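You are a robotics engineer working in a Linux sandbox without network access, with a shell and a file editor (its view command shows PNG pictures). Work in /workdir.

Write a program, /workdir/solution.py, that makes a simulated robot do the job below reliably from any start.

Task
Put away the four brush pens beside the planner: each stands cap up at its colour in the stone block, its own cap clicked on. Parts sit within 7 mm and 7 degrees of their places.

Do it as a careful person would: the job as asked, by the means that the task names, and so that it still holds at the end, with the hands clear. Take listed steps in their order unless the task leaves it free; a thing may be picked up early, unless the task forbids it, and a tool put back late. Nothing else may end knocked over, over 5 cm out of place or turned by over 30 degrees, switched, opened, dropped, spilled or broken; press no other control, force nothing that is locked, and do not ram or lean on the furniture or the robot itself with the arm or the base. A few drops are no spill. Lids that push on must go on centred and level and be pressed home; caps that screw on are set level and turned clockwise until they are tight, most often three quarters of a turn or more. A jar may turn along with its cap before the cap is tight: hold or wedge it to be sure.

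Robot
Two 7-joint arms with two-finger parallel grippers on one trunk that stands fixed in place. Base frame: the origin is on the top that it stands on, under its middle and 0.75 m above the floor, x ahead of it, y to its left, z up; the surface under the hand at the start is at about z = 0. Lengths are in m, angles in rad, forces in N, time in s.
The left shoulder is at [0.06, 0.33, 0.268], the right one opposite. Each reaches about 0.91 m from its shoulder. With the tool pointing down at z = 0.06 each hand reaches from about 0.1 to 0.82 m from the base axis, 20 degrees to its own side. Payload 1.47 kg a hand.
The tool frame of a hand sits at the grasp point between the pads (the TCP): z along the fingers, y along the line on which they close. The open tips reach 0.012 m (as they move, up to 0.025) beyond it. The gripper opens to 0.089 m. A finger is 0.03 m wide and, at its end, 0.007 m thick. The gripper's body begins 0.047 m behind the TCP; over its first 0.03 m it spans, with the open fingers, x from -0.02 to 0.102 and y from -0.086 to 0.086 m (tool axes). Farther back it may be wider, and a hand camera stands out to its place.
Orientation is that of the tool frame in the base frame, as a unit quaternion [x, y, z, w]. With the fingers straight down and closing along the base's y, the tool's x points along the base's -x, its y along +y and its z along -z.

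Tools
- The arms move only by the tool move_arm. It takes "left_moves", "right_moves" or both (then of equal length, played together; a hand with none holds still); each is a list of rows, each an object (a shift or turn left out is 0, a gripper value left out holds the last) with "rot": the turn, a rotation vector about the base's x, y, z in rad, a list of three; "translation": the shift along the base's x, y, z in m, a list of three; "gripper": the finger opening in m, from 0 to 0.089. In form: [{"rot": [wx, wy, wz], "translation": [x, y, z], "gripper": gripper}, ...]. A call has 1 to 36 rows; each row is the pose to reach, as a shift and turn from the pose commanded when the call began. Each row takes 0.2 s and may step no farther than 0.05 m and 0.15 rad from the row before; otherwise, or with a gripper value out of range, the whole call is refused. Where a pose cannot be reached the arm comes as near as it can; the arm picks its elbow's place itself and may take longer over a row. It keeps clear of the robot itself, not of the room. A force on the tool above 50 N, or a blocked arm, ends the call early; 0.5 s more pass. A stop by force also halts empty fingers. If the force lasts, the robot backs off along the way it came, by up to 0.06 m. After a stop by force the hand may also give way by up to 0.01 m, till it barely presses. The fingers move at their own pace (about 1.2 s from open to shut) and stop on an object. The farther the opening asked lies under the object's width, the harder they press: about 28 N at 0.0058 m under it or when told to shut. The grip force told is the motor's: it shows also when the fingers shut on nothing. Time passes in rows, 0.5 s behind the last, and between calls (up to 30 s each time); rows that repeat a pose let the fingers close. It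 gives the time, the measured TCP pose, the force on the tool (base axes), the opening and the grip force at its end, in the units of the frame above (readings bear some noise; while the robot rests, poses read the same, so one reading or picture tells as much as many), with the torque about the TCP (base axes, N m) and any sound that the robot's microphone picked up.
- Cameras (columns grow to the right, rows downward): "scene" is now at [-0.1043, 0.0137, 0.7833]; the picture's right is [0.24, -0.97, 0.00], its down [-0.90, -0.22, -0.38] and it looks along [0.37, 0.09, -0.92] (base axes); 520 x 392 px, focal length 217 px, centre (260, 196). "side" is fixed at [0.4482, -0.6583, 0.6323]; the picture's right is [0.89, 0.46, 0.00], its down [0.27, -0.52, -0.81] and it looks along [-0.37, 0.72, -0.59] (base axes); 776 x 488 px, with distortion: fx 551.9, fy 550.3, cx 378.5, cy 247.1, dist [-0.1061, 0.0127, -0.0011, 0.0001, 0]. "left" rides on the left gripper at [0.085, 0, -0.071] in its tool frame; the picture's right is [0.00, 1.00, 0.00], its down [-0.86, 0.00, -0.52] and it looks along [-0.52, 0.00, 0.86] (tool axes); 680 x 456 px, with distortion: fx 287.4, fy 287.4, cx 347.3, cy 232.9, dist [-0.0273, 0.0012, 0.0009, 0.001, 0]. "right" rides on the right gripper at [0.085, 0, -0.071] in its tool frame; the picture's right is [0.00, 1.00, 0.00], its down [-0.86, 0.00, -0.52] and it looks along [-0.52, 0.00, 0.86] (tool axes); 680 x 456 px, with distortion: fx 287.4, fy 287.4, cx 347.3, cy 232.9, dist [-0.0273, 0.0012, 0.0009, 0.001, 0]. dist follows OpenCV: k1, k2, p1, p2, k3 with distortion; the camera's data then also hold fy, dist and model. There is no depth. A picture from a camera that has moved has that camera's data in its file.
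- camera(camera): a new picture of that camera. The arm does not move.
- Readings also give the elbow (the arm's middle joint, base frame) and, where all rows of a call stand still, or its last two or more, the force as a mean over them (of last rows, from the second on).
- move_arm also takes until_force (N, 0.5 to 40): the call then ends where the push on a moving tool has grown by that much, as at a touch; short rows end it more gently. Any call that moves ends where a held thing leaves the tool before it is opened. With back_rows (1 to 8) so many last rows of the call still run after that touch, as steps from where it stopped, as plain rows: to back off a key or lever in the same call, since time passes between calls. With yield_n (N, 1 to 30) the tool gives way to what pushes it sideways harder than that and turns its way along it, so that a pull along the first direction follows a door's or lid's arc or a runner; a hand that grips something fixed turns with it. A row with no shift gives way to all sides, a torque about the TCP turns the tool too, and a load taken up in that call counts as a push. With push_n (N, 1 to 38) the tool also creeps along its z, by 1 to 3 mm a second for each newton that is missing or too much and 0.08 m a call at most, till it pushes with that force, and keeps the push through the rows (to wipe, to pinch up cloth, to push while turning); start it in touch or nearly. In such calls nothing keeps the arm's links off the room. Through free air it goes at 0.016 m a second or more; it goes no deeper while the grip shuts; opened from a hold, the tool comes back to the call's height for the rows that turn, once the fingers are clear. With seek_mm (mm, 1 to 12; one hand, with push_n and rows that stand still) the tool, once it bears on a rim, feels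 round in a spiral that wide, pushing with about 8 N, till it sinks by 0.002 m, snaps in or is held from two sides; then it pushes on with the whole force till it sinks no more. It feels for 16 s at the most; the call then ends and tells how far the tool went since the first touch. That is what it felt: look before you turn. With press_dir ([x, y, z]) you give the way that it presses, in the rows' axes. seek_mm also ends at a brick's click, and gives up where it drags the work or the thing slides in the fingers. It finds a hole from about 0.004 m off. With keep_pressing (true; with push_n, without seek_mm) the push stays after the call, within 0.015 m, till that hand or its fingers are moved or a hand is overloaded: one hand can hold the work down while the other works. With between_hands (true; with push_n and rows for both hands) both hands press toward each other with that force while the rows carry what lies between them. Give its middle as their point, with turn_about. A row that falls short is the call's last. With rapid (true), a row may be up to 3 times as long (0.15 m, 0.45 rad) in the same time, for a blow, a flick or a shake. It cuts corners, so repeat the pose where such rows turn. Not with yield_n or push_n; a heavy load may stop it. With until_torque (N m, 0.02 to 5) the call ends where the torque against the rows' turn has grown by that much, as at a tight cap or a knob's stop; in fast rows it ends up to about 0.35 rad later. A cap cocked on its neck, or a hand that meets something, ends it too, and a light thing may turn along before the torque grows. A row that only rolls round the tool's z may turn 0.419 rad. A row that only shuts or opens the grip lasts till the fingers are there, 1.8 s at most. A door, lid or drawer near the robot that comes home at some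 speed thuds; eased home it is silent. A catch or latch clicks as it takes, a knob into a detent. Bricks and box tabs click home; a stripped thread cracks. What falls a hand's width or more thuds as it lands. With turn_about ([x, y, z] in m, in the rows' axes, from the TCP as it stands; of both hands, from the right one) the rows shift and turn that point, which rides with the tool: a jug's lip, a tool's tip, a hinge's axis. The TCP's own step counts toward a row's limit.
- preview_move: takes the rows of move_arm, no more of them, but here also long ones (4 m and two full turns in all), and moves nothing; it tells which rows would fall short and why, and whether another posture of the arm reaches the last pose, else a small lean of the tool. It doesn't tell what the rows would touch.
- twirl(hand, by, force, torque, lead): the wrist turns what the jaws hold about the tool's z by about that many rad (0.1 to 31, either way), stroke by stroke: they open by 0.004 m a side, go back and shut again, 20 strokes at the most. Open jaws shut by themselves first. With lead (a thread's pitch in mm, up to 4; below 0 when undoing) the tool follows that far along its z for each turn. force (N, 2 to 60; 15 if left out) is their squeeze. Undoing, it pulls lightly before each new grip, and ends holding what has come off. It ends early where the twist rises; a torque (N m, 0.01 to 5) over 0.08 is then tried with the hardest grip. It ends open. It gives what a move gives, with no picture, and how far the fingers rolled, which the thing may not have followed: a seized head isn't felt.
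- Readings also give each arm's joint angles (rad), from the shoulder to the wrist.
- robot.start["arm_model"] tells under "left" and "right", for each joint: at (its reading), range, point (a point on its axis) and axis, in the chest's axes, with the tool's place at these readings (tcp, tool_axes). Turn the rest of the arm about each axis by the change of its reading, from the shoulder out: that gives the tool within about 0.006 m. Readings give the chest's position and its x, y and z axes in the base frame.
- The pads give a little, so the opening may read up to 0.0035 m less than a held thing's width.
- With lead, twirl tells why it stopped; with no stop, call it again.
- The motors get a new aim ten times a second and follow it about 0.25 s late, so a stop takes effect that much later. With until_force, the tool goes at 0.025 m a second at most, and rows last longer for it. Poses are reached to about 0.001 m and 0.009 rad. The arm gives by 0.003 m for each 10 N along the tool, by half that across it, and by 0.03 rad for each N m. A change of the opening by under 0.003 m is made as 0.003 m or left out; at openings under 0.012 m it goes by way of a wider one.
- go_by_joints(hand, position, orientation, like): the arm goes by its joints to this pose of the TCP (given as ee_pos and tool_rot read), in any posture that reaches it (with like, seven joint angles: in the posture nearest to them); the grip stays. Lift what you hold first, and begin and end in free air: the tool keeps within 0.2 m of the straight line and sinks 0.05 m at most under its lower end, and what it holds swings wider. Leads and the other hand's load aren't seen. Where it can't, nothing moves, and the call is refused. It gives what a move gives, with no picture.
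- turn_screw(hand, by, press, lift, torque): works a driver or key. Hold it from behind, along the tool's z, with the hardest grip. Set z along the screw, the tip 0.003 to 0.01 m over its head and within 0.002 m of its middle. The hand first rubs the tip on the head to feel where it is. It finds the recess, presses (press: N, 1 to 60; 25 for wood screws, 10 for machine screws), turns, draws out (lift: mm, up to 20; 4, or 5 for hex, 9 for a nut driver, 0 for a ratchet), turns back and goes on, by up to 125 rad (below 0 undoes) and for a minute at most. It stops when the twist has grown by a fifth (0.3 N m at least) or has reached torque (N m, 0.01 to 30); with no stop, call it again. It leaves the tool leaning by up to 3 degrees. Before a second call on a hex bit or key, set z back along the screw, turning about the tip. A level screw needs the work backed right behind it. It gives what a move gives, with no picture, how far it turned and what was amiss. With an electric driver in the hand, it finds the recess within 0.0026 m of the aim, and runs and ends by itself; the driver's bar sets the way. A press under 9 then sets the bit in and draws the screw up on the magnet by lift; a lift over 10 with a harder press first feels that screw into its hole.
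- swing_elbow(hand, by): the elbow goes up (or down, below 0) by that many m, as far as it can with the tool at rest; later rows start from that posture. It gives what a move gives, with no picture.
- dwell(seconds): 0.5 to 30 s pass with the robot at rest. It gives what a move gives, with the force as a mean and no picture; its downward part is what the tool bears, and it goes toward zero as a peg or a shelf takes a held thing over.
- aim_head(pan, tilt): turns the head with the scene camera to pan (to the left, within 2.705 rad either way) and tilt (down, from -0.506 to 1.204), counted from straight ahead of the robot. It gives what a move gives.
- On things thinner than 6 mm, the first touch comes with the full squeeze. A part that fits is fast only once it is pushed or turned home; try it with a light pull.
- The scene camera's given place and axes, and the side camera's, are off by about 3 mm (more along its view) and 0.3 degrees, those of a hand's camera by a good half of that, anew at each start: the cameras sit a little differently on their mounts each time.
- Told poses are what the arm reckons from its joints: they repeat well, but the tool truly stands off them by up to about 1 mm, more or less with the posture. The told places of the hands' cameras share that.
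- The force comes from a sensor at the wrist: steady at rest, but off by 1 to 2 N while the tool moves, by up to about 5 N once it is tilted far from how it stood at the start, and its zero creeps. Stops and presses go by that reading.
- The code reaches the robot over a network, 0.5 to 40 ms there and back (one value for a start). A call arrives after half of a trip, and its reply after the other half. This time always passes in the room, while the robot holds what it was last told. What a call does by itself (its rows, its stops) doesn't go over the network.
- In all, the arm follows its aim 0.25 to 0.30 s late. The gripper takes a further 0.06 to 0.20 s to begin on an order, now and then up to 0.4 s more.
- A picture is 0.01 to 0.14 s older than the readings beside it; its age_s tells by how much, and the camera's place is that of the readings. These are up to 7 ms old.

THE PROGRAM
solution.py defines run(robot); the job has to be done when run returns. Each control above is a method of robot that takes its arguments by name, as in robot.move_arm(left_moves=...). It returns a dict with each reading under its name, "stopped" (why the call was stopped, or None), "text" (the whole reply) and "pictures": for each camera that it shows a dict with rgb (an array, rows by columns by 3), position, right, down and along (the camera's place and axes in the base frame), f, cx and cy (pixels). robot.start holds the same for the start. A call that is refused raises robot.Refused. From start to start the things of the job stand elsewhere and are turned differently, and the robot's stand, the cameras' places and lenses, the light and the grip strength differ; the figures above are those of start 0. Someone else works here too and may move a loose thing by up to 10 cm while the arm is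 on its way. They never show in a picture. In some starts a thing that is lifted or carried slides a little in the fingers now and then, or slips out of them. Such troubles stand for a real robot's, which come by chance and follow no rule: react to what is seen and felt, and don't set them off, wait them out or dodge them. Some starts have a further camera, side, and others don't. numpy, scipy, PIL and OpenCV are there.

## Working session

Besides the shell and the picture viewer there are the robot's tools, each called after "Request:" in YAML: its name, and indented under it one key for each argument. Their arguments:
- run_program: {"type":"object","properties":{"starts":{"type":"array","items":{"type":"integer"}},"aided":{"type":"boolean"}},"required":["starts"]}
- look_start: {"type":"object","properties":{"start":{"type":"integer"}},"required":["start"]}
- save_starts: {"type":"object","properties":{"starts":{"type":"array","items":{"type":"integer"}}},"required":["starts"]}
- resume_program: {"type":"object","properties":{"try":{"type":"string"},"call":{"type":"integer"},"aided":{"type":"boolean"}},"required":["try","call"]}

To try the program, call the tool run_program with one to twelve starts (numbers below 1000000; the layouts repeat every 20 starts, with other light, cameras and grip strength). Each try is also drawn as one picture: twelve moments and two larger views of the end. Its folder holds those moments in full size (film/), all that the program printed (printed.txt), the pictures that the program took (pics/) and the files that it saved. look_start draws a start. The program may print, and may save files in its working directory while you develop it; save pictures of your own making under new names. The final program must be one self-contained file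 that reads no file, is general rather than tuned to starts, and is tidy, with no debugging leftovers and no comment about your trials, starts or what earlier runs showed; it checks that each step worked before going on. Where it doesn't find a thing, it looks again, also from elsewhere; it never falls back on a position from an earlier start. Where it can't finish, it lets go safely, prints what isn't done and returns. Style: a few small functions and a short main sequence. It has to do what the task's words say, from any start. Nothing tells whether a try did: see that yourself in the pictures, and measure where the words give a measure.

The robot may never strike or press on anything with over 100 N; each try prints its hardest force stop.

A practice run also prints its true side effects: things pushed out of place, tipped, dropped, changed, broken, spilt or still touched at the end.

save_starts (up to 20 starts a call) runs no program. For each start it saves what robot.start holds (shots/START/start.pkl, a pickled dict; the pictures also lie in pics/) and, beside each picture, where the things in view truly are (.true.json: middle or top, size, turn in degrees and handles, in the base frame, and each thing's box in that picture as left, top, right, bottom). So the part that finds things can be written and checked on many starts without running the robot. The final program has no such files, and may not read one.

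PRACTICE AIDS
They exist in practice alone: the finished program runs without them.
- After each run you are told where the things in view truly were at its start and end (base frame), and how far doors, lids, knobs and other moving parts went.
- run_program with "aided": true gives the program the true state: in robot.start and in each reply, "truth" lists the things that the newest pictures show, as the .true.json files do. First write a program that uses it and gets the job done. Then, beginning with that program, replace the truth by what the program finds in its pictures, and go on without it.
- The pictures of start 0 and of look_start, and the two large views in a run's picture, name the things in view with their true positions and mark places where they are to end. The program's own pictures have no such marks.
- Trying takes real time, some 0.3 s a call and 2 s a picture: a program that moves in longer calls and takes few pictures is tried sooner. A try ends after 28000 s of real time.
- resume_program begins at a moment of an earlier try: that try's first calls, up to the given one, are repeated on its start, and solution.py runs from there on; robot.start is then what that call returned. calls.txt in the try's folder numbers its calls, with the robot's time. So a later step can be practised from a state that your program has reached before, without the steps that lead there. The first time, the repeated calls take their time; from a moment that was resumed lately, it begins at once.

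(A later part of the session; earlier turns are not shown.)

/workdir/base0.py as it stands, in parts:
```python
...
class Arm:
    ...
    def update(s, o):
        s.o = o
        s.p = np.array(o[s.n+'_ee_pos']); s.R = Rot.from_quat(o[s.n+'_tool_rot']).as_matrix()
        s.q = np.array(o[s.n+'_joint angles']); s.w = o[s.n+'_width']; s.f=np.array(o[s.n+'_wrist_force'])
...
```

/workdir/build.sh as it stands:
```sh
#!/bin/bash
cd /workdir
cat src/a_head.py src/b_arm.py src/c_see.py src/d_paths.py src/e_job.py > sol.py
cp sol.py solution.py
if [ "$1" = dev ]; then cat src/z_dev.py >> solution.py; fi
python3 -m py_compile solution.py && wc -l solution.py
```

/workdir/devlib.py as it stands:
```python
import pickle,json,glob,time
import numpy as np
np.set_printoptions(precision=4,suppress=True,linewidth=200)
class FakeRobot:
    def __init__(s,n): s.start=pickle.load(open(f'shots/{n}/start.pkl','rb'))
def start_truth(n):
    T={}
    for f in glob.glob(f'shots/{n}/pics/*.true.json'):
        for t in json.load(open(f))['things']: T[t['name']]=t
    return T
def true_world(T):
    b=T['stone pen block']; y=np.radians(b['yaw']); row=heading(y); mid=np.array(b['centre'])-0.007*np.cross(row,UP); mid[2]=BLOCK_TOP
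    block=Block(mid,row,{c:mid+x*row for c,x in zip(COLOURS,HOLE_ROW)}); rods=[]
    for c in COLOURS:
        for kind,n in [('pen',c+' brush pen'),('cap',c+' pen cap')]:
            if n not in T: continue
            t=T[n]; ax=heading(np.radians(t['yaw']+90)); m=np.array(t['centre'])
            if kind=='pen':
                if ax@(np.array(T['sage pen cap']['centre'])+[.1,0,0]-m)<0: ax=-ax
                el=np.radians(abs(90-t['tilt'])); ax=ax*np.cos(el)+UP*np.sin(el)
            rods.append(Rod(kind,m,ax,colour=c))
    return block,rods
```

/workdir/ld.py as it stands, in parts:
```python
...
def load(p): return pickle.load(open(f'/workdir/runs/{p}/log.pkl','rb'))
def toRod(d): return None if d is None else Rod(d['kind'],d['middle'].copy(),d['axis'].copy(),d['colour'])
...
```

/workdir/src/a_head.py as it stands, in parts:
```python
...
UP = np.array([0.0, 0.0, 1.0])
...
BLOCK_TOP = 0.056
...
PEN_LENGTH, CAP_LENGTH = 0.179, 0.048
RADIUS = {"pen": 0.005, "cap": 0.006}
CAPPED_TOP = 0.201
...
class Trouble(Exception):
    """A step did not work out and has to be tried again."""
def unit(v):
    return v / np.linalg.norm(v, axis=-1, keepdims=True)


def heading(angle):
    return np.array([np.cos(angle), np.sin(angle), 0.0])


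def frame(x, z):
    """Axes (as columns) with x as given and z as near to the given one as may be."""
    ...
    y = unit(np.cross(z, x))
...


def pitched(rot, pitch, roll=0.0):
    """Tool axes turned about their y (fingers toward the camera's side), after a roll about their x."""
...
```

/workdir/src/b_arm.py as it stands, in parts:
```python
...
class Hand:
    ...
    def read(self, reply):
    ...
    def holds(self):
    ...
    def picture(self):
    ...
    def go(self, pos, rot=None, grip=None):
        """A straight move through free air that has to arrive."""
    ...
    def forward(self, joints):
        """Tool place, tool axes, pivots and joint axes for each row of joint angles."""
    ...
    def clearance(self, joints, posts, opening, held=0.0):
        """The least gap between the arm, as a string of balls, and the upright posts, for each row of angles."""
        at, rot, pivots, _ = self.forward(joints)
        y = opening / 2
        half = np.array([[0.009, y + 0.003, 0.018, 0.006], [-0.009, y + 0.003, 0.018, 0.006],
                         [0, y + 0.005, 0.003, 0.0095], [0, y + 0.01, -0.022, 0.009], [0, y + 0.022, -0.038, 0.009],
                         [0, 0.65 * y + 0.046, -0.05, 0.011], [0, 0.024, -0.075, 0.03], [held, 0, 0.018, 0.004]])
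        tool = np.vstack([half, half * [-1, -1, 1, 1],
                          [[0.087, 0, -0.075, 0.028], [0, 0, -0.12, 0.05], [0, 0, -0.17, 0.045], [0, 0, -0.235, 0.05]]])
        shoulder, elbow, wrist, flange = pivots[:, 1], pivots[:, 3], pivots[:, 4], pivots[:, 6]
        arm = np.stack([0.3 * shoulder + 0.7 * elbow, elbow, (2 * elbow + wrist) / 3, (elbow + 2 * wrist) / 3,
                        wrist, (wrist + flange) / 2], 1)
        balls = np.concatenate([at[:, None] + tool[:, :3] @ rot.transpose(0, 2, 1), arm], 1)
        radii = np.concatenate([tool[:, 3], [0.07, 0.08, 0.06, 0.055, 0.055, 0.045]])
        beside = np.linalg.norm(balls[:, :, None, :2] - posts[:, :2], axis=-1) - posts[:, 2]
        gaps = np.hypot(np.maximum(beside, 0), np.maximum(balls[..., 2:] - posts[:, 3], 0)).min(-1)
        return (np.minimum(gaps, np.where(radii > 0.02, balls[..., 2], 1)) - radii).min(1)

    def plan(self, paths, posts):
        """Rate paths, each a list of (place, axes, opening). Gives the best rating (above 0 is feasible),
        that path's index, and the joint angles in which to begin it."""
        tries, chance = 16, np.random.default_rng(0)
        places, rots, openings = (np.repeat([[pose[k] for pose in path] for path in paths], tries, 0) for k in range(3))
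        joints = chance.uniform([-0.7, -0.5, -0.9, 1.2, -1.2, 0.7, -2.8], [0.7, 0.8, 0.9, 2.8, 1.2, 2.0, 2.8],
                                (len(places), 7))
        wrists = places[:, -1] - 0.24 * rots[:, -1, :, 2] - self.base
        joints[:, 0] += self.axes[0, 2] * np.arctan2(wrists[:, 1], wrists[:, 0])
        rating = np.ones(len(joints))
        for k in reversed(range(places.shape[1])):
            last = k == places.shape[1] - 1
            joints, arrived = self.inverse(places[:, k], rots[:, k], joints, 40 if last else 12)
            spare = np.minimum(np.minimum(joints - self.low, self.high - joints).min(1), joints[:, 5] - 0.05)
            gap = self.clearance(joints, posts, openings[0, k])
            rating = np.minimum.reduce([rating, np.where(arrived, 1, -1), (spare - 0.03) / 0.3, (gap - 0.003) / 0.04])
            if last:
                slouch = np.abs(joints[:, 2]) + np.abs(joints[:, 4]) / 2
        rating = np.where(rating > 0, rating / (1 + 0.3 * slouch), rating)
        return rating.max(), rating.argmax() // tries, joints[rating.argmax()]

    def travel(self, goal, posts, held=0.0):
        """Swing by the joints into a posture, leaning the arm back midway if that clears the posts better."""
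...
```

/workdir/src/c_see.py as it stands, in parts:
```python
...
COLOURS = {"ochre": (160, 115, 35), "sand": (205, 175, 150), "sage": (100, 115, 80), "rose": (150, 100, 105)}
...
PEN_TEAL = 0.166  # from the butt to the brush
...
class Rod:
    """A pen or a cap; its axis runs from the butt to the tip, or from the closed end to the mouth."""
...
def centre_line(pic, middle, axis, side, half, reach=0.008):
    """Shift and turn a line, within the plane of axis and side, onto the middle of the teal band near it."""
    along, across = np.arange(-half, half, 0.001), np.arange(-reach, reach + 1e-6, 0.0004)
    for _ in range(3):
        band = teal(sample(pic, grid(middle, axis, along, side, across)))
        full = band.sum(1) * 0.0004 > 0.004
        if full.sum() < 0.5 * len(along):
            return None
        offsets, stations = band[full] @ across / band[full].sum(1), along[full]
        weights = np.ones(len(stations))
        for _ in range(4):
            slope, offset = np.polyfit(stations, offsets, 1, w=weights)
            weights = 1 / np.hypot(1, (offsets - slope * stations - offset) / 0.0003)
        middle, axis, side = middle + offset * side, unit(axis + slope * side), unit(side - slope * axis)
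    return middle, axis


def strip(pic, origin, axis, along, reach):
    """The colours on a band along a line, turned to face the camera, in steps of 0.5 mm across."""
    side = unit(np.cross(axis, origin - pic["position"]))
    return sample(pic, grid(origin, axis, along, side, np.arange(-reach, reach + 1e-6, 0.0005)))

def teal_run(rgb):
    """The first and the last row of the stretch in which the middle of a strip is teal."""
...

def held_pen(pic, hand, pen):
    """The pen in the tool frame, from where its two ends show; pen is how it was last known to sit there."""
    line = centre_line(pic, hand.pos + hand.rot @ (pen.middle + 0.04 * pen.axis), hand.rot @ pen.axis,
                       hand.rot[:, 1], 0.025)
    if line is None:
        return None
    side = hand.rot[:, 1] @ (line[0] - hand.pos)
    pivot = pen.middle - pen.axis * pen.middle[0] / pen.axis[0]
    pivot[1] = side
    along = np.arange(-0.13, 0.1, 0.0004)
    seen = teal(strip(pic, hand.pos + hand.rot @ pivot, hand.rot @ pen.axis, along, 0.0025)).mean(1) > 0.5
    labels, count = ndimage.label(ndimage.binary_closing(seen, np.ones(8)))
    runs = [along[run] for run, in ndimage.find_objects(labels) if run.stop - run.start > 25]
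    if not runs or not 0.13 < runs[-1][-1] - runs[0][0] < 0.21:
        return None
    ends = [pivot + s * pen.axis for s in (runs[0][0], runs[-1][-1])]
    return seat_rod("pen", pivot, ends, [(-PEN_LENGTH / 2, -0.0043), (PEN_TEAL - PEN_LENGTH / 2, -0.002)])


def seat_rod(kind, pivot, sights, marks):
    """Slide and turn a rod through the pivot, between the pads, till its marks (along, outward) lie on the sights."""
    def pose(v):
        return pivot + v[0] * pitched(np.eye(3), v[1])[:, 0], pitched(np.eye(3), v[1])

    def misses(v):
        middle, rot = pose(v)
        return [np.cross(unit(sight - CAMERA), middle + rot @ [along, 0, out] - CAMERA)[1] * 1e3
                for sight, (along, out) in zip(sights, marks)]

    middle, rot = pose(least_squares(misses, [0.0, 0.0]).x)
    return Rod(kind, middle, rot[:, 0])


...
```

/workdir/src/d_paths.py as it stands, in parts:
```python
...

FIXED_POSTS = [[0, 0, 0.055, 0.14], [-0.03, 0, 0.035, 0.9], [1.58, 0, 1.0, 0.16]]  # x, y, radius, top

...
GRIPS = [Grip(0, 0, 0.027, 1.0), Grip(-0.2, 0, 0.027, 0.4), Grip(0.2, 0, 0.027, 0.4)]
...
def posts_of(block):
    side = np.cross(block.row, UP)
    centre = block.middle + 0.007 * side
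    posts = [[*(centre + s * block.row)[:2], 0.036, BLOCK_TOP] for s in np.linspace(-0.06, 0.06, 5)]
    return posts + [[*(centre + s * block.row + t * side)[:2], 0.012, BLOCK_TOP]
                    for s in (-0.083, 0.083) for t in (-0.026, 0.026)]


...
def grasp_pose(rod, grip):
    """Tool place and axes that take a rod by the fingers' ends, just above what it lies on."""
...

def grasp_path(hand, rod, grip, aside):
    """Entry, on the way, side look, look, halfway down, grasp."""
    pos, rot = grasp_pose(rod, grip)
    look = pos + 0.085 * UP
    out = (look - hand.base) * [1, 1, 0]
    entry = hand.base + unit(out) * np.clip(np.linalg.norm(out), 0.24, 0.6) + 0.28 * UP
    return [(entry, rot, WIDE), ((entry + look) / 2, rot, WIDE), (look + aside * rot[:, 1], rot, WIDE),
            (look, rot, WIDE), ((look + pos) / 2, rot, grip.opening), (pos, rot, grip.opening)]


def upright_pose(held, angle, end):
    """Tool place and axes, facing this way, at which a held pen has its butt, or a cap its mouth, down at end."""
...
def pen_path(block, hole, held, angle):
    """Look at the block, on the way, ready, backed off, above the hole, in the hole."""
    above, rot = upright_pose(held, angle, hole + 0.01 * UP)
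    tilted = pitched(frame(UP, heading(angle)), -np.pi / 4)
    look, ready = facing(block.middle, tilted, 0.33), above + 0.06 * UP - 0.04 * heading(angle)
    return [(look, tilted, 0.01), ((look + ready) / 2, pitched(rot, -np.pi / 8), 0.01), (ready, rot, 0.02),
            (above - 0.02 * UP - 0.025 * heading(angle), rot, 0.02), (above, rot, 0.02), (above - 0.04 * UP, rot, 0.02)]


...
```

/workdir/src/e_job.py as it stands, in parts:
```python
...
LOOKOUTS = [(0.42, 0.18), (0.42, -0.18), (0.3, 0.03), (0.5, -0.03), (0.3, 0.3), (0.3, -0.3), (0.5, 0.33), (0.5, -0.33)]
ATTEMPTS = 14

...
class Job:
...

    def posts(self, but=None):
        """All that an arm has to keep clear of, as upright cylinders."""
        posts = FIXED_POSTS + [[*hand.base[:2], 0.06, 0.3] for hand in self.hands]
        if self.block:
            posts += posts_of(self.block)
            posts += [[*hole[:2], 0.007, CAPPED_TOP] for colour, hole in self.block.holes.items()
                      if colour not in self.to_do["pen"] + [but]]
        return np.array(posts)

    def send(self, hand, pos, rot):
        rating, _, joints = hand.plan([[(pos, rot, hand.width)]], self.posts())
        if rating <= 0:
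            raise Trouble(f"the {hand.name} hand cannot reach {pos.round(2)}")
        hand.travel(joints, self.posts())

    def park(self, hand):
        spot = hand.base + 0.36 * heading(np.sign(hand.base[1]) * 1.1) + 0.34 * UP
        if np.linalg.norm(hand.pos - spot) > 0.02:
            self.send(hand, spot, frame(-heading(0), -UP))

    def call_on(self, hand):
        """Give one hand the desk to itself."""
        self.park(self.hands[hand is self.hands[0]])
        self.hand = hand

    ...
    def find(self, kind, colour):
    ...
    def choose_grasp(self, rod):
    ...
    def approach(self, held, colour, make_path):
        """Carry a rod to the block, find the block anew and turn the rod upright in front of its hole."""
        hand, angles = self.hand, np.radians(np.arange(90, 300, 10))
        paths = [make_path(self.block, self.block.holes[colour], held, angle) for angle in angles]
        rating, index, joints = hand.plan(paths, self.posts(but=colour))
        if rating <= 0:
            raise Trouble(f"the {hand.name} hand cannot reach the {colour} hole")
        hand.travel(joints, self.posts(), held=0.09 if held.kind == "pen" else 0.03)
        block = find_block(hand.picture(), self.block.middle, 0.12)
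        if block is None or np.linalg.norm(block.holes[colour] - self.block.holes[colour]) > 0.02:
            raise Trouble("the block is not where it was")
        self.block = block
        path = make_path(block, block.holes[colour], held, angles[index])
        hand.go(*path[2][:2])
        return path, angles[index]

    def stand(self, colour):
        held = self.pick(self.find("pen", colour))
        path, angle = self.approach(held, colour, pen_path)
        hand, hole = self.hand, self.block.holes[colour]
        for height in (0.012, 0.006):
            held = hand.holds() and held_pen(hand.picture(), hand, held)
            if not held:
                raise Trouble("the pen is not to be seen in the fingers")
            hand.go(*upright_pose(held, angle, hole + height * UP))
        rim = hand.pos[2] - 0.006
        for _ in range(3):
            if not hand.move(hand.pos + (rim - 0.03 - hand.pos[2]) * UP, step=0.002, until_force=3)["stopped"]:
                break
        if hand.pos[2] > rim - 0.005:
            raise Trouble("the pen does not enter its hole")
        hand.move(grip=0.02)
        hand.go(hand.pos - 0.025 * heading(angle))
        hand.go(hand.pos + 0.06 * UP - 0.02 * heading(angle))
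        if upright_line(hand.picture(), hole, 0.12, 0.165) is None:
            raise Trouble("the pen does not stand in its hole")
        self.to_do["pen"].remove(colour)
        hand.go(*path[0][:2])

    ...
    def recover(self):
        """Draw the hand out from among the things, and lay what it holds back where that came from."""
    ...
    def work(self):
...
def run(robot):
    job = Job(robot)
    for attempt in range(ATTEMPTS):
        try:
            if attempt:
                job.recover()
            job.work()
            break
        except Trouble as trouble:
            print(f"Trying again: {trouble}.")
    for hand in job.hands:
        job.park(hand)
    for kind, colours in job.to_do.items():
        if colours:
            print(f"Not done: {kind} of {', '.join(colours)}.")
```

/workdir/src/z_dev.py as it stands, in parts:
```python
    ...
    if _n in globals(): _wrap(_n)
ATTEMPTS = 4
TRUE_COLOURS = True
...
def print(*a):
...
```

View /workdir/v/a.png

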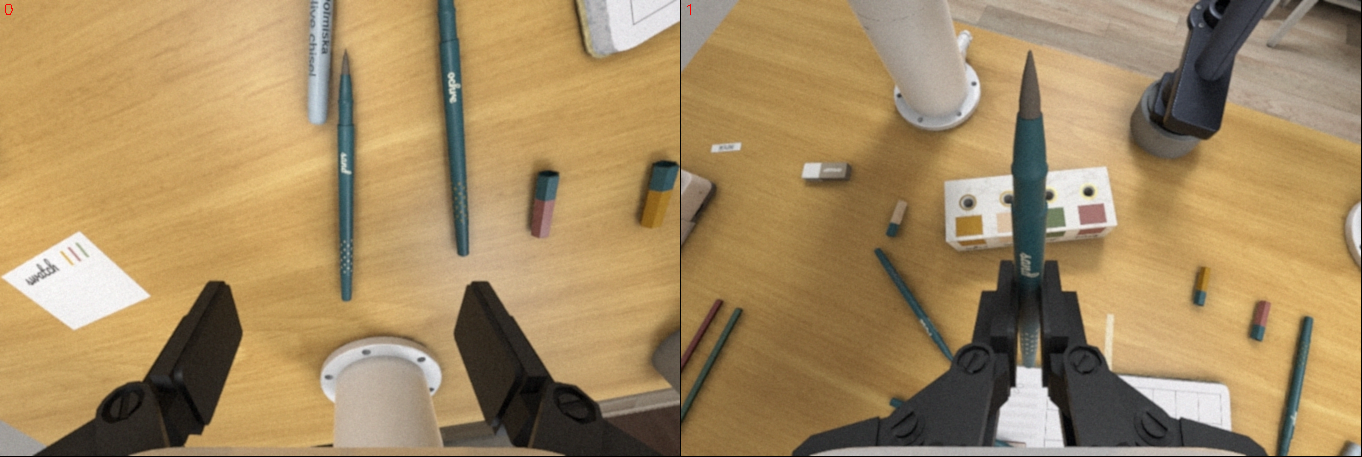

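```bash
cd /workdir; python3 - <<'E'
def swap(s,start,end,new):
    i=s.index(start); j=s.index(end,i); return s[:i]+new+s[j:]
def edit(f,*pairs):
    s=open(f).read()
    for a,b in pairs:
        assert a in s,(f,a); s=s.replace(a,b)
    open(f,'w').write(s)
edit('src/b_arm.py',
('''        gaps = np.hypot(np.maximum(beside, 0), np.maximum(balls[..., 2:] - posts[:, 3], 0)).min(-1)
''','''        beyond = np.maximum(posts[:, 3] - balls[..., 2:], balls[..., 2:] - posts[:, 4])
        gaps = np.hypot(np.maximum(beside, 0), np.maximum(beyond, 0)).min(-1)
'''),
('def plan(self, paths, posts):','def plan(self, paths, posts, held=0.0):'),
('self.clearance(joints, posts, openings[0, k])','self.clearance(joints, posts, openings[0, k], held)'))
edit('src/d_paths.py',
('FIXED_POSTS = [[0, 0, 0.055, 0.14], [-0.03, 0, 0.035, 0.9], [1.58, 0, 1.0, 0.16]]  # x, y, radius, top',
 'FIXED_POSTS = [[0, 0, 0.055, 0, 0.14], [-0.03, 0, 0.035, 0, 0.9], [1.58, 0, 1.0, 0, 0.16]]  # x, y, radius, bottom, top\nOPEN_AIR = np.array([0.38, 0.0, 0.28])'),
('0.036, BLOCK_TOP]','0.036, 0, BLOCK_TOP]'),('0.012, BLOCK_TOP]','0.012, 0, BLOCK_TOP]'),
('def grasp_path(hand, rod, grip, aside):','def grasp_path(rod, grip, aside):'),
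('''    out = (look - hand.base) * [1, 1, 0]
    entry = hand.base + unit(out) * np.clip(np.linalg.norm(out), 0.24, 0.6) + 0.28 * UP
''','''    entry = look + [0.4, 0.4, 1.0] * (OPEN_AIR - look)
'''),
('''    above, rot = upright_pose(held, angle, hole + 0.01 * UP)''','''    above, rot = upright_pose(held, angle, hole + HOVER * UP)'''),
('above + 0.06 * UP - 0.04 * heading(angle)','above + 0.04 * UP - 0.02 * heading(angle)'),
('''(above - 0.02 * UP - 0.025 * heading(angle), rot, 0.02), (above, rot, 0.02), (above - 0.04 * UP, rot, 0.02)]''',
 '''(inside - 0.025 * heading(angle), rot, 0.02), (above, rot, 0.02), (inside, rot, 0.02)]'''),
('''    tilted = pitched(frame(UP, heading(angle)), -np.pi / 4)
''','''    inside, tilted = above - (HOVER + DEPTH) * UP, pitched(frame(UP, heading(angle)), -np.pi / 4)
'''),
('OPEN_AIR =','HOVER, DEPTH = 0.025, 0.03  # of a pen\'s butt: over its hole, and in it when it is let go\nOPEN_AIR ='))
edit('src/a_head.py',('RADIUS = {','HALF_LENGTH = {"pen": PEN_LENGTH / 2, "cap": CAP_LENGTH / 2}\nRADIUS = {'))
s=open('src/c_see.py').read()
s=swap(s,'def held_pen(','def seat_rod','''def held_pen(pic, hand, pen):
    """The pen in the tool frame, from where its two ends show; pen is how it was last known to sit there."""
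    pivot = pen.middle - pen.axis * pen.middle[0] / pen.axis[0]
    line = centre_line(pic, hand.pos + hand.rot @ (pivot + [0.04, 0, 0]), hand.rot[:, 0], hand.rot[:, 1], 0.022)
    if line is None:
        return None
    pivot[1] = hand.rot[:, 1] @ (line[0] - hand.pos)
    upper, lower = np.arange(0.02, 0.105, 0.0003), np.arange(-0.025, -0.125, -0.0005)
    _, last = teal_run(strip(pic, hand.pos + hand.rot @ pivot, hand.rot[:, 0], upper, 0.003)[:, ::-1])
    red = np.percentile(strip(pic, hand.pos + hand.rot @ pivot, hand.rot[:, 0], lower, 0.0025)[..., 0], 25, axis=1)
    rise = ndimage.gaussian_filter1d(np.log(red + 30), 3, order=1)
    butt = np.argmax(rise > 0.6 * rise.max())
    butt += np.argmax(rise[butt:butt + 10])
    if rise.max() < 0.04 or not 30 < last < len(upper) - 5:
        return None
    sights = [pivot + [lower[butt], 0, 0], pivot + [upper[last], 0, 0]]
    return seat_rod("pen", pivot, sights, [(-PEN_LENGTH / 2, -0.0043), (PEN_TEAL - PEN_LENGTH / 2, -0.002)])


''').replace("upper, 0.003)[:, ::-1])","upper, 0.003))")
open('src/c_see.py','w').write(s)
edit('src/e_job.py',
('''    def posts(self, but=None):
        """All that an arm has to keep clear of, as upright cylinders."""
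        posts = FIXED_POSTS + [[*hand.base[:2], 0.06, 0.3] for hand in self.hands]
''','''    def other(self, hand):
        return self.hands[hand is self.hands[0]]

    def posts(self, hand, but=None):
        """All that an arm has to keep clear of, as upright cylinders."""
        posts = FIXED_POSTS + [[*each.base[:2], 0.06, 0, 0.3] for each in self.hands]
        posts += [[*self.other(hand).base[:2], 0.125, 0.2, 0.34], [*self.other(hand).base[:2], 0.09, 0.34, 0.62]]
'''),
('0.007, CAPPED_TOP]','0.007, 0, CAPPED_TOP]'),
('self.posts()','self.posts(hand)'),('self.posts(but=colour))','self.posts(hand, but=colour), HALF_LENGTH[held.kind])'),
('self.park(self.hands[hand is self.hands[0]])','self.park(self.other(hand))'),
('grasp_path(hand, rod,','grasp_path(rod,'),
('hand.plan(routes, self.posts(hand))','hand.plan(routes, self.posts(hand), HALF_LENGTH[rod.kind])'),
('held=0.09 if held.kind == "pen" else 0.03','HALF_LENGTH[held.kind]'),
('''        for height in (0.012, 0.006):
            held = hand.holds() and held_pen(hand.picture(), hand, held)
            if not held:
                raise Trouble("the pen is not to be seen in the fingers")
            hand.go(*upright_pose(held, angle, hole + height * UP))
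        rim = hand.pos[2] - 0.006
''','''        for _ in range(4):
            held = hand.holds() and held_pen(hand.picture(), hand, held)
            if not held:
                raise Trouble("the pen is not to be seen in the fingers")
            above, rot = upright_pose(held, angle, hole + HOVER * UP)
            if np.linalg.norm(above - hand.pos) < 0.002:
                break
            hand.go(above, rot)
        rim = above[2] - HOVER
        hand.go(above - (HOVER - 0.008) * UP, rot)
'''),
('(rim - 0.03 - hand.pos[2])','(rim - DEPTH - hand.pos[2])'),
('''            if attempt:
                job.recover()
            job.work()
            break
        except Trouble as trouble:
            print(f"Trying again: {trouble}.")
''','''            job.work()
            break
        except Trouble as trouble:
            print(f"Trying again: {trouble}.")
            job.recover()
'''))
E
cat > t.py <<'E'
exec(open('ld.py').read())
class H: pass
for r in ['009_start2','009_start3']:
    L=load(r); T={}
    for e in L:
        if e.get('truth'): T=e['truth']
        if e.get('fn')=='held_pen':
            pic,h,p=e['args']; hand=H(); hand.__dict__.update(h)
            t=min((v for k,v in T.items() if 'brush' in k),key=lambda v:np.linalg.norm(v['centre']-h['pos']))
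            x=held_pen(pic,hand,toRod(p))
            print(r,(np.array(t['centre'])-h['pos'])@h['rot'],t['tilt'],'est',x and (x.middle,np.degrees(np.arcsin(x.axis[2])).round(1)))
E
python3 t.py; cat > feas.py <<'E'
exec(open('ld.py').read())
from multiprocessing import Pool
def one(n):
    job=Job(FakeRobot(n)); job.block,job.loose=true_world(start_truth(n)); out=[]
    for c in sorted(COLOURS,key=job.crowding):
        for kind,mp in (('pen',pen_path),('cap',cap_path)):
            rod=job.find(kind,c)
            try: hand,grip,route,j=job.choose_grasp(rod)
            except Trouble: out.append(f'{c[:2]}{kind[0]}:NOGRASP'); continue
            pos,rot=grasp_pose(rod,grip); held=Rod(kind,(rod.middle-pos)@rot,rod.axis@rot); angles=np.radians(np.arange(90,300,10))
            r,i,_=hand.plan([mp(job.block,job.block.holes[c],held,a) for a in angles],job.posts(hand,but=c),HALF_LENGTH[kind])
            out.append(f'{c[:2]}{kind[0]}:{hand.name[0]}{GRIPS.index(grip)} {r:.2f}@{90+10*i}')
            job.to_do[kind].remove(c)
    return f'{n} '+' '.join(out)
with Pool(8) as p: print('\n'.join(p.map(one,range(20))))
E
time OMP_NUM_THREADS=1 python3 feas.py
```

```text
009_start2 [-0.0012 -0.0001  0.0197] 0 est (array([ 0.0001, -0.0032,  0.0201]), np.float64(-0.0))
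009_start2 [-0.002  -0.0002  0.0207] 0 est (array([-0.0005, -0.0032,  0.0201]), np.float64(-0.0))
009_start2 [-0.0012 -0.0002  0.0202] 0 est (array([-0.0005, -0.0031,  0.02  ]), np.float64(-0.1))
009_start2 [-0.0003 -0.      0.0196] 0 est (array([ 0.0035, -0.002 ,  0.0201]), np.float64(0.8))
009_start3 [0.0023 0.     0.0167] 18 est (array([0.0013, 0.0011, 0.0197]), np.float64(-17.6))
009_start3 [0.0014 0.0001 0.0166] 21 est (array([0.0009, 0.0011, 0.0197]), np.float64(-19.8))
009_start3 [ 0.0021 -0.0002  0.0173] 17 est (array([0.0026, 0.001 , 0.0193]), np.float64(-17.6))
009_start3 [ 0.0012 -0.0006  0.0203] 0 est (array([0.0011, 0.0004, 0.0202]), np.float64(-1.1))
0 sap:r1 -0.17@110 sac:l1 0.21@200 rop:l0 -0.17@160 roc:NOGRASP ocp:l1 -0.17@160 occ:r6 0.52@120 sap:l0 -0.17@160 sac:l0 0.29@200
1 sap:r0 -0.17@100 sac:l0 0.69@210 rop:l0 -0.17@170 roc:r1 0.24@210 ocp:r0 -0.17@90 occ:r0 0.71@120 sap:l0 -0.17@170 sac:l0 0.29@210
2 sap:r0 -0.17@100 sac:l0 0.70@190 rop:l0 -0.17@160 roc:r1 0.26@250 ocp:r0 -0.17@90 occ:r0 0.72@110 sap:r0 -0.17@160 sac:l0 0.28@200
3 sap:r0 -0.17@90 sac:l0 0.70@210 rop:r0 -0.17@170 roc:r0 0.77@250 ocp:r0 -0.17@90 occ:r0 0.70@110 sap:l0 -0.17@170 sac:l0 0.26@210
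4 sap:l0 -0.17@190 sac:r1 0.54@190 rop:l0 -0.17@200 roc:r0 0.99@190 sap:l0 -0.17@190 sac:l0 0.26@190 ocp:r0 -0.17@150 occ:l0 0.49@260
5 sap:r0 -0.17@100 sac:l0 0.88@170 rop:l0 -0.17@180 roc:r1 0.50@110 sap:l0 -0.17@170 sac:l0 0.30@190 ocp:r0 -0.17@150 occ:r0 0.62@250
6 sap:r0 -0.17@100 sac:l0 0.58@210 rop:r0 -0.17@90 roc:r1 0.50@170 sap:l0 -0.17@180 sac:l0 0.24@180 ocp:r0 -0.17@130 occ:r0 0.75@260
7 sap:r0 -0.17@100 sac:l0 0.87@180 rop:l0 -0.17@180 roc:r0 0.95@170 sap:l0 -0.17@180 sac:l0 0.17@180 ocp:r0 -0.17@120 occ:r0 0.76@250
8 sap:r0 -0.17@100 sac:l0 0.87@180 rop:l0 -0.17@180 roc:r1 0.53@210 sap:l0 -0.17@170 sac:l0 0.29@200 ocp:r0 -0.17@160 occ:r0 0.58@250
9 sap:l0 -0.17@140 sac:l0 0.92@160 rop:l0 -0.17@160 roc:l6 0.52@180 sap:l0 -0.17@150 sac:l0 0.27@170 ocp:l1 -0.17@140 occ:r1 0.37@190
10 sap:l0 -0.17@130 sac:l0 0.90@180 sap:l0 -0.17@150 sac:l0 0.46@160 ocp:r0 -0.17@160 occ:r0 0.36@210 rop:l0 -0.17@160 roc:r6 0.54@110
11 sap:r0 -0.17@100 sac:l0 0.89@160 rop:l0 -0.17@180 roc:r1 0.51@180 sap:l0 -0.17@170 sac:l0 0.26@170 ocp:r0 -0.17@140 occ:r0 0.72@250
12 sap:l0 -0.17@150 sac:l0 0.90@160 sap:l0 -0.17@150 sac:l0 0.44@210 rop:l0 -0.17@160 roc:r6 0.42@110 ocp:r0 -0.17@130 occ:r0 0.39@200
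13 sap:l0 -0.17@160 sac:l0 0.87@180 sap:r0 -0.17@150 sac:r5 0.43@220 rop:l0 -0.17@170 roc:l6 0.39@180 ocp:r1 -0.17@160 occ:r0 0.52@240
14 sap:l0 -0.17@180 sac:l6 0.38@210 rop:l0 -0.17@190 roc:r6 0.55@100 sap:l0 -0.17@190 sac:l0 0.26@190 ocp:r0 -0.17@150 occ:r0 0.64@250
15 sap:r0 -0.17@100 sac:l0 0.73@190 rop:l0 -0.17@160 roc:r1 0.41@250 ocp:r0 -0.17@90 occ:r0 0.66@110 sap:r0 -0.17@150 sac:l0 0.27@190
16 sap:r0 -0.17@90 sac:l0 0.60@260 rop:l0 -0.17@220 roc:r1 0.24@260 sap:l0 -0.17@220 sac:l0 0.22@260 ocp:r0 -0.17@90 occ:r0 0.68@160
17 sap:r0 -0.17@100 sac:l0 0.79@170 rop:l0 -0.17@180 roc:r1 0.51@160 sap:l0 -0.17@170 sac:l0 0.15@180 ocp:r0 -0.17@120 occ:r0 0.78@250
18 sap:r0 -0.17@100 sac:l0 0.59@210 rop:l0 -0.17@190 roc:r1 0.52@90 sap:l0 -0.17@180 sac:l0 0.24@180 ocp:r0 -0.17@130 occ:r0 0.74@260
19 sap:r0 -0.17@110 sac:r5 0.56@160 rop:l0 -0.17@170 roc:l6 -0.02@200 sap:l0 -0.17@170 sac:l0 0.26@170 ocp:r1 -0.17@120 occ:r0 0.77@250
real	0m47.132s
user	1m24.906s
sys	0m5.115s
```

```bash
cd /workdir; ls runs/009_start3 runs/009_start3/film; python3 - <<'E'
exec(open('ld.py').read())
j=Job(FakeRobot(0))
for h in j.hands: print(h.name,h.low,h.high,'\n',h.axes[:3],h.zero)
L=load('009_start3')
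for e in L:
    if e.get('n')==48: print(e['reply']['left_joint angles'],e['reply']['left_elbow'])
E
```

```text
runs/009_start3:
calls.txt
film
film.png
log.pkl
pics
printed.txt
solution.py

runs/009_start3/film:
00_0s.png
01_31s.png
02_51s.png
03_79s.png
04_104s.png
05_135s.png
06_169s.png
07_209s.png
08_261s.png
09_324s.png
10_384s.png
11_466s.png
left [-3.0543 -2.0246 -3.0543 -0.0524 -3.0543 -1.6581 -3.0543] [3.0543 2.0595 3.0543 3.1591 3.0543 3.1067 3.0543] 
 [[ 0.      0.     -1.    ]
 [ 0.9691  0.2466  0.    ]
 [ 0.1099 -0.4317 -0.8953]] [ 1.3216 -0.4616 -0.9927  2.1115 -0.3943  1.3135 -2.6569]
right [-3.0543 -2.0246 -3.0543 -0.0524 -3.0543 -1.6581 -3.0543] [3.0543 2.0595 3.0543 3.1591 3.0543 3.1067 3.0543] 
 [[ 0.      0.      1.    ]
 [-0.9932  0.1161  0.    ]
 [-0.0367 -0.3143  0.9486]] [ 1.4544 -0.322  -0.8797  2.0586 -0.2552  1.3011 -2.4716]
[-1.084, -0.4, -0.012, 2.114, -0.002, 1.429, 2.047] [0.0291, 0.2719, 0.5581]
```

View /workdir/runs/009_start3/film.png

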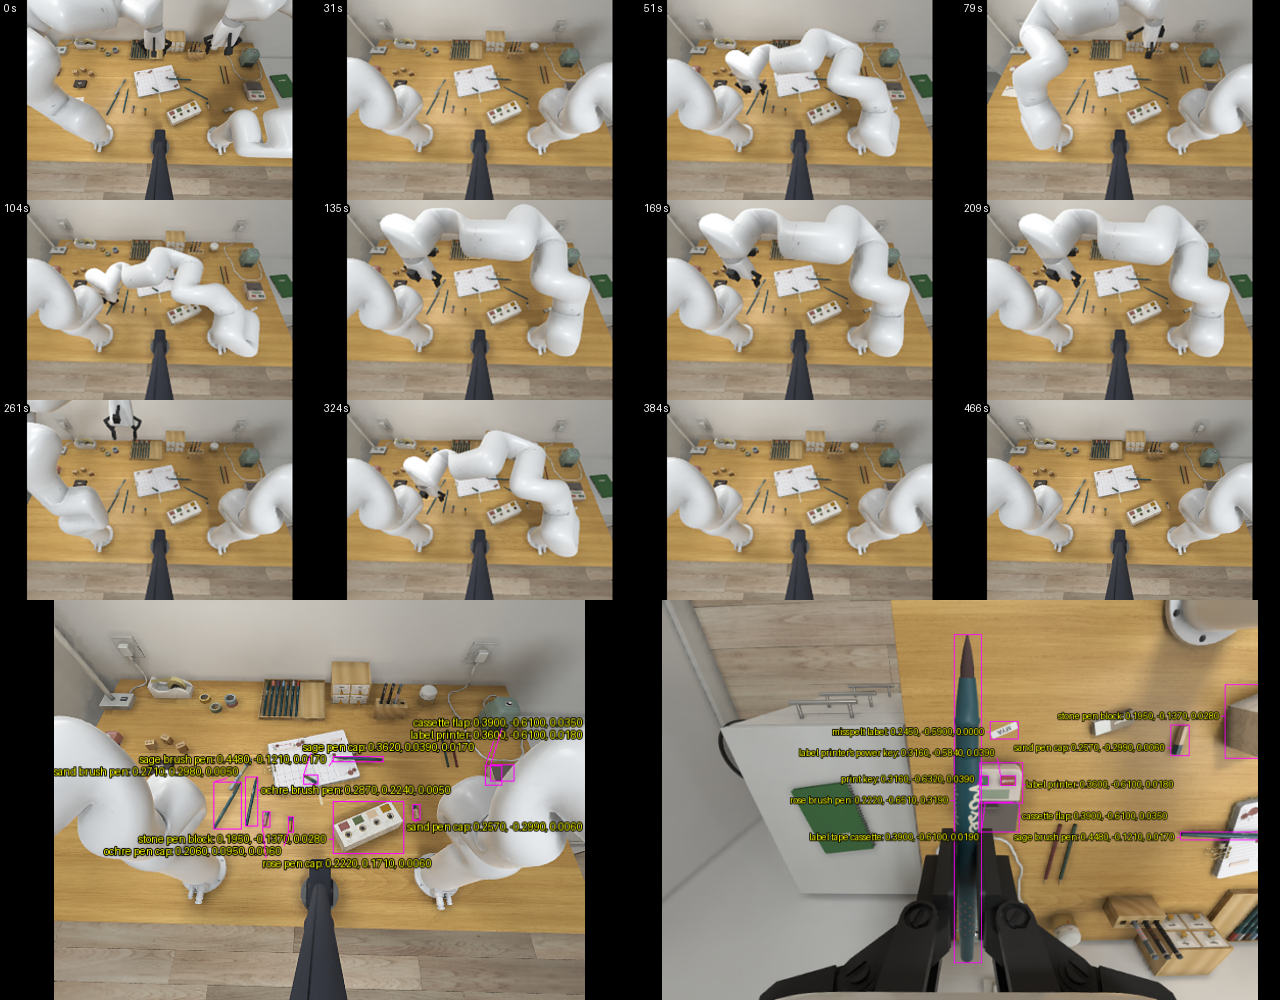

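```bash
cd /workdir; cat >> ld.py <<'E'
def swap(s,start,end,new):
    i=s.index(start); j=s.index(end,i); return s[:i]+new+s[j:]
def edit(f,*pairs):
    s=open(f).read()
    for a,b in pairs:
        assert a in s,(f,a); s=s.replace(a,b)
    open(f,'w').write(s)
def replace_def(f,start,end,new):
    s=swap(open(f).read(),start,end,new); open(f,'w').write(s)
E
python3 - <<'E'
exec(open('ld.py').read())
j=Job(FakeRobot(0))
for h in j.hands:
    q=np.array([[1.3,-0.2,-2.3,1.65,-0.15,1.6,-1.0]])
    p,r,piv,_=h.forward(q); print(p,r[0].T,piv[0,3])
edit('src/e_job.py',
('''        spot = hand.base + 0.36 * heading(np.sign(hand.base[1]) * 1.1) + 0.34 * UP
        if np.linalg.norm(hand.pos - spot) > 0.02:
            self.send(hand, spot, frame(-heading(0), -UP))
''','''        if np.abs(hand.joints - PARKED).max() > 0.2:
            hand.travel(PARKED, self.posts(hand))
'''),
('ATTEMPTS = 14','PARKED = np.array([1.3, -0.2, -2.3, 1.65, -0.15, 1.6, -1.0])  # hand and elbow outward, the shoulder\'s bulge backward\nATTEMPTS = 14'),
('''        posts += [[*self.other(hand).base[:2], 0.125, 0.2, 0.34], [*self.other(hand).base[:2], 0.09, 0.34, 0.62]]
''','''        posts += [[*self.other(hand).base[:2], 0.07, 0.22, 0.6]]
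'''),
('self.posts(hand, but=colour), HALF_LENGTH[held.kind])','self.posts(hand, but=colour))'))
E
OMP_NUM_THREADS=1 python3 feas.py
```

```text
[[0.2682 0.7394 0.2935]] [[ 0.9913 -0.0347 -0.1269]
 [-0.0084 -0.9795  0.2014]
 [-0.1313 -0.1986 -0.9712]] [0.073  0.4297 0.5482]
[[ 0.2682 -0.7395  0.2936]] [[ 0.9913  0.0346 -0.1269]
 [ 0.0085 -0.9795 -0.2012]
 [-0.1313  0.1984 -0.9713]] [ 0.073  -0.4295  0.5483]
0 sap:r1 -0.17@110 sac:l0 0.69@190 rop:l0 -0.17@160 roc:r1 0.25@250 ocp:r0 -0.17@100 occ:r0 0.65@120 sap:l0 -0.17@160 sac:l0 0.29@200
1 sap:r0 -0.17@100 sac:l0 0.69@210 rop:l0 -0.17@170 roc:r0 0.77@210 ocp:r0 -0.17@90 occ:r0 0.71@120 sap:l0 -0.17@170 sac:l0 0.29@210
2 sap:r0 -0.17@100 sac:l0 0.70@190 rop:l0 -0.17@160 roc:r0 0.83@250 ocp:r0 -0.17@90 occ:r0 0.72@110 sap:r0 -0.17@160 sac:l0 0.28@200
3 sap:r0 -0.17@90 sac:l0 0.70@210 rop:r0 -0.17@170 roc:r0 0.83@260 ocp:r0 -0.17@90 occ:r0 0.70@110 sap:l0 -0.17@170 sac:l0 0.26@210
4 sap:l0 -0.17@190 sac:r1 0.54@190 rop:l0 -0.17@200 roc:r0 0.99@190 sap:l0 -0.17@190 sac:l0 0.26@190 ocp:r0 -0.17@150 occ:l0 0.49@260
5 sap:r0 -0.17@100 sac:l0 0.88@170 rop:l0 -0.17@180 roc:r0 0.92@170 sap:l0 -0.17@170 sac:l0 0.30@190 ocp:r0 -0.17@150 occ:r0 0.68@260
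6 sap:r0 -0.17@100 sac:l0 0.58@210 rop:r0 -0.17@90 roc:r0 0.94@170 sap:l0 -0.17@180 sac:l0 0.24@180 ocp:r0 -0.17@130 occ:r0 0.77@260
7 sap:r0 -0.17@100 sac:l0 0.87@180 rop:l0 -0.17@180 roc:r0 0.95@170 sap:l0 -0.17@180 sac:l0 0.17@180 ocp:r0 -0.17@120 occ:r0 0.76@250
8 sap:r0 -0.17@100 sac:l0 0.87@180 rop:l0 -0.17@180 roc:r0 0.97@210 sap:l0 -0.17@170 sac:l0 0.29@200 ocp:r0 -0.17@160 occ:r0 0.63@260
9 sap:l0 -0.17@140 sac:l0 0.92@160 rop:l0 -0.17@160 roc:r0 0.91@180 sap:l0 -0.17@150 sac:l0 0.27@170 ocp:l1 -0.17@140 occ:r0 0.41@200
10 sap:l0 -0.17@130 sac:l0 0.90@180 sap:l0 -0.17@150 sac:l0 0.46@160 ocp:r0 -0.17@160 occ:r0 0.36@210 rop:l0 -0.17@160 roc:r0 0.67@110
11 sap:r0 -0.17@100 sac:l0 0.89@160 rop:l0 -0.17@180 roc:r0 0.93@180 sap:l0 -0.17@170 sac:l0 0.26@170 ocp:r0 -0.17@140 occ:r0 0.77@260
12 sap:l0 -0.17@150 sac:l0 0.90@160 sap:l0 -0.17@150 sac:l0 0.44@210 rop:l0 -0.17@160 roc:r0 0.55@110 ocp:r0 -0.17@130 occ:r0 0.39@200
13 sap:l0 -0.17@160 sac:l0 0.87@180 sap:r0 -0.17@150 sac:l0 0.43@240 rop:l0 -0.17@170 roc:r0 0.62@120 ocp:r0 -0.17@160 occ:r0 0.52@240
14 sap:l0 -0.17@180 sac:l6 0.38@210 rop:l0 -0.17@190 roc:r0 0.89@160 sap:l0 -0.17@190 sac:l0 0.26@190 ocp:r0 -0.17@150 occ:r0 0.69@260
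15 sap:r0 -0.17@100 sac:l0 0.73@190 rop:l0 -0.17@160 roc:r0 0.95@250 ocp:r0 -0.17@90 occ:r0 0.66@110 sap:r0 -0.17@150 sac:l0 0.27@190
16 sap:r0 -0.17@90 sac:l0 0.60@260 rop:l0 -0.17@220 roc:r0 0.81@260 sap:l0 -0.17@220 sac:l0 0.22@260 ocp:r0 -0.17@90 occ:r0 0.68@160
17 sap:r0 -0.17@100 sac:l0 0.79@170 rop:l0 -0.17@180 roc:r0 0.94@170 sap:l0 -0.17@170 sac:l0 0.15@180 ocp:r0 -0.17@120 occ:r0 0.78@250
18 sap:r0 -0.17@100 sac:l0 0.59@210 rop:l0 -0.17@190 roc:r0 0.91@160 sap:l0 -0.17@180 sac:l0 0.24@180 ocp:r0 -0.17@130 occ:r0 0.76@260
19 sap:r0 -0.17@110 sac:l0 0.88@160 rop:l0 -0.17@170 roc:r0 0.93@170 sap:l0 -0.17@170 sac:l0 0.26@170 ocp:r0 -0.17@130 occ:r0 0.78@250
```

```bash
cd /workdir; sed -i 's/job.posts(hand,but=c),HALF_LENGTH\[kind\])/job.posts(hand,but=c))/' feas.py; sed -i 's/PARKED = np.array(\[1.3, -0.2, -2.3, 1.65, -0.15, 1.6, -1.0\])/PARKED = np.array([1.3, -0.2, -2.3, 1.85, -0.15, 1.4, -1.0])/' src/e_job.py; sed -i 's/^ATTEMPTS = 4/ATTEMPTS = 3/' src/z_dev.py; ./build.sh dev
```

```text
937 solution.py
```

Request:
run_program:
  starts: [2,3]
  aided: true

```text
start 2: the program ran to its end; ended at 420 s after 235 calls; force stops 0; side effects: none; picture: runs/010_start2/film.png
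truly, at the start (base frame, m): stone pen block middle [0.184, -0.097, 0.028], turned 109.0 degrees; ochre brush pen middle [0.292, 0.277, 0.005], turned -90.0 degrees; sand brush pen middle [0.324, 0.31, 0.005], turned -114.0 degrees; sage brush pen middle [0.461, -0.072, 0.017], turned 19.0 degrees; rose brush pen middle [0.367, -0.167, 0.005], turned 154.0 degrees; ochre pen cap middle [0.219, 0.143, 0.006], turned -86.0 degrees; sand pen cap middle [0.251, -0.285, 0.006], turned -90.0 degrees; sage pen cap middle [0.348, 0.071, 0.017], turned 156.0 degrees; rose pen cap middle [0.206, 0.22, 0.006], turned -90.0 degrees; sepia fineliner cap middle [0.669, -0.187, 0.122], turned 0.0 degrees; black fineliner cap middle [0.669, -0.161, 0.122], turned 0.0 degrees; blush highlighter cap middle [0.669, -0.213, 0.122], turned 0.0 degrees; binder clip lever middle [0.506, -0.042, 0.015], turned to 31.4 degrees (shut 0.0, open 68.0); wire binder clip middle [0.511, -0.052, 0.002], turned -65.0 degrees; sepia fineliner middle [0.67, -0.187, 0.066], turned 0.0 degrees; black fineliner middle [0.67, -0.161, 0.066], turned 0.0 degrees
truly, at the end (base frame, m): stone pen block middle [0.184, -0.097, 0.028], turned 109.0 degrees; ochre brush pen middle [0.292, 0.277, 0.005], turned -90.0 degrees; sand brush pen middle [0.184, -0.121, 0.102], turned 110.0 degrees; sage brush pen middle [0.461, -0.072, 0.017], turned 19.0 degrees; rose brush pen middle [0.368, -0.167, 0.005], turned 154.0 degrees; ochre pen cap middle [0.219, 0.143, 0.006], turned -86.0 degrees; sand pen cap middle [0.184, -0.121, 0.177], turned -81.0 degrees; sage pen cap middle [0.348, 0.071, 0.017], turned 156.0 degrees; rose pen cap middle [0.206, 0.22, 0.006], turned -90.0 degrees; shopping card middle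 [0.34, 0.78, 0.0], its own corners [[0.308, 0.835, 0.0], [0.299, 0.731, 0.0], [0.372, 0.724, 0.0], [0.382, 0.829, 0.0]], 100% lying open; print key middle [0.316, -0.582, 0.039], slid to -0.0 (shut 0.0, open 0.002); swatch card middle [0.26, 0.6, 0.0], its own corners [[0.216, 0.647, 0.0], [0.231, 0.543, 0.0], [0.304, 0.553, 0.0], [0.289, 0.657, 0.0]], 100% lying open; label printer's power key middle [0.316, -0.534, 0.039], slid to -0.0 (shut 0.0, open 0.002); ink pad lid middle [0.399, 0.6, 0.014], turned to -0.0 degrees (shut 0.0, open 175.0); label printer middle [0.36, -0.56, 0.018], turned -90.0 degrees; cassette flap middle [0.39, -0.56, 0.035], turned to -0.0 degrees (shut 0.0, open 110.0)
truly, parts that move: binder clip lever turns from 0 (shut) to 68 (open) degrees: 31.4 at the start, 31.4 to 31.4 on the way, 31.4 at the end; print key slides from 0 (shut) to 2 (open) mm: -0 at the start, -0 to -0 on the way, -0 at the end; label printer's power key slides from 0 (shut) to 2 (open) mm: -0 at the start, -0 to -0 on the way, -0 at the end; cassette flap turns from 0 (shut) to 110 (open) degrees: -0 at the start, -0 to -0 on the way, -0 at the end; binder clip lever turns from 0 (shut) to 67 (open) degrees: 32.8 at the start, 32.8 to 32.8 on the way, 32.8 at the end; planner cover turns from 0 (shut) to 180 (open) degrees: 177.9 at the start, 177.9 to 177.9 on the way, 177.9 at the end; ink pad lid turns from 0 (shut) to 175 (open) degrees: -0 at the start, -0 to -0 on the way, -0 at the end; punch plunger slides from 0 (shut) to 7 (open) mm: -0 at the start, -0 to -0 on the way, -0 at the end
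82 Trying again: the cap is not to be seen in the fingers.
138 Trying again: the cap does not slide onto the pen.
222 Trying again: the pen does not enter its hole.
234 Not done: pen of ochre, sage, rose.
234 Not done: cap of ochre, sage, rose.

start 3: the program ran to its end; ended at 339 s after 180 calls; force stops 0; side effects: none; picture: runs/010_start3/film.png
truly, at the start (base frame, m): stone pen block middle [0.195, -0.137, 0.028], turned 116.0 degrees; ochre brush pen middle [0.287, 0.224, 0.005], turned -93.0 degrees; sand brush pen middle [0.266, 0.301, 0.005], turned -108.0 degrees; sage brush pen middle [0.448, -0.121, 0.017], turned 9.0 degrees; rose brush pen middle [0.349, -0.228, 0.005], turned 149.0 degrees; ochre pen cap middle [0.206, 0.095, 0.006], turned -90.0 degrees; sand pen cap middle [0.257, -0.299, 0.006], turned -84.0 degrees; sage pen cap middle [0.362, 0.039, 0.017], turned 146.0 degrees; rose pen cap middle [0.222, 0.171, 0.006], turned -95.0 degrees; planner spine middle [0.442, 0.034, 0.008], turned to 89.0 degrees (shut -2.0, open 93.0); right calendar page middle [0.46, -0.034, 0.013], its own corners [[0.343, 0.007, 0.009], [0.381, -0.125, 0.014], [0.575, -0.073, 0.014], [0.542, 0.06, 0.009]], 100% lying open; left calendar page middle [0.424, 0.101, 0.012], its own corners [[0.309, 0.141, 0.014], [0.343, 0.007, 0.009], [0.542, 0.061, 0.009], [0.504, 0.193, 0.014]], 100% lying open; planner middle [0.463, -0.038, 0.007], turned -75.0 degrees; planner cover middle [0.424, 0.104, 0.007], turned to 177.9 degrees (shut 0.0, open 180.0); binder clip lever middle [0.498, -0.099, 0.015], turned to 31.4 degrees (shut 0.0, open 68.0); elastic strap middle [0.467, -0.081, 0.001], its own corners [[0.371, -0.111, 0.004],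 [0.369, -0.104, 0.004], [0.574, -0.057, 0.001], [0.572, -0.049, 0.001]], 100% lying open
truly, at the end (base frame, m): stone pen block middle [0.195, -0.137, 0.028], turned 116.0 degrees; ochre brush pen middle [0.287, 0.224, 0.005], turned -93.0 degrees; sand brush pen middle [0.265, 0.3, 0.005], turned -107.0 degrees; sage brush pen middle [0.448, -0.121, 0.017], turned 9.0 degrees; rose brush pen middle [0.349, -0.228, 0.005], turned 149.0 degrees; ochre pen cap middle [0.206, 0.095, 0.006], turned -90.0 degrees; sand pen cap middle [0.257, -0.299, 0.006], turned -84.0 degrees; sage pen cap middle [0.362, 0.039, 0.017], turned 146.0 degrees; rose pen cap middle [0.222, 0.171, 0.006], turned -95.0 degrees; print key middle [0.316, -0.632, 0.039], slid to -0.0 (shut 0.0, open 0.002); shopping card middle [0.34, 0.73, 0.0], its own corners [[0.308, 0.785, 0.0], [0.299, 0.681, 0.0], [0.372, 0.674, 0.0], [0.382, 0.779, 0.0]], 100% lying open; label printer's power key middle [0.316, -0.584, 0.039], slid to -0.0 (shut 0.0, open 0.002); label printer middle [0.36, -0.61, 0.018], turned -90.0 degrees; cassette flap middle [0.39, -0.61, 0.035], turned to -0.0 degrees (shut 0.0, open 110.0); misspelt label middle [0.245, -0.59, 0.0], turned -66.0 degrees; punch plunger middle [0.492, 0.75, 0.043], slid to -0.0 (shut 0.0, open 0.007)
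truly, parts that move: planner spine turns from -2 (shut) to 93 (open) degrees: 89 at the start, 89 to 89 on the way, 89 at the end; planner cover turns from 0 (shut) to 180 (open) degrees: 177.9 at the start, 177.9 to 177.9 on the way, 177.9 at the end; binder clip lever turns from 0 (shut) to 68 (open) degrees: 31.4 at the start, 31.4 to 31.4 on the way, 31.4 at the end; print key slides from 0 (shut) to 2 (open) mm: -0 at the start, -0 to -0 on the way, -0 at the end; label printer's power key slides from 0 (shut) to 2 (open) mm: -0 at the start, -0 to -0 on the way, -0 at the end; cassette flap turns from 0 (shut) to 110 (open) degrees: -0 at the start, -0 to -0 on the way, -0 at the end; binder clip lever turns from 0 (shut) to 67 (open) degrees: 32.5 at the start, 32.5 to 32.5 on the way, 32.5 at the end; punch plunger slides from 0 (shut) to 7 (open) mm: -0 at the start, -0 to -0 on the way, -0 at the end
40 Trying again: something lies in the way of the fingers at the pen.
97 Trying again: the pen does not enter its hole.
166 Trying again: the pen does not enter its hole.
178 Not done: pen of ochre, sand, sage, rose.
178 Not done: cap of ochre, sand, sage, rose.
```

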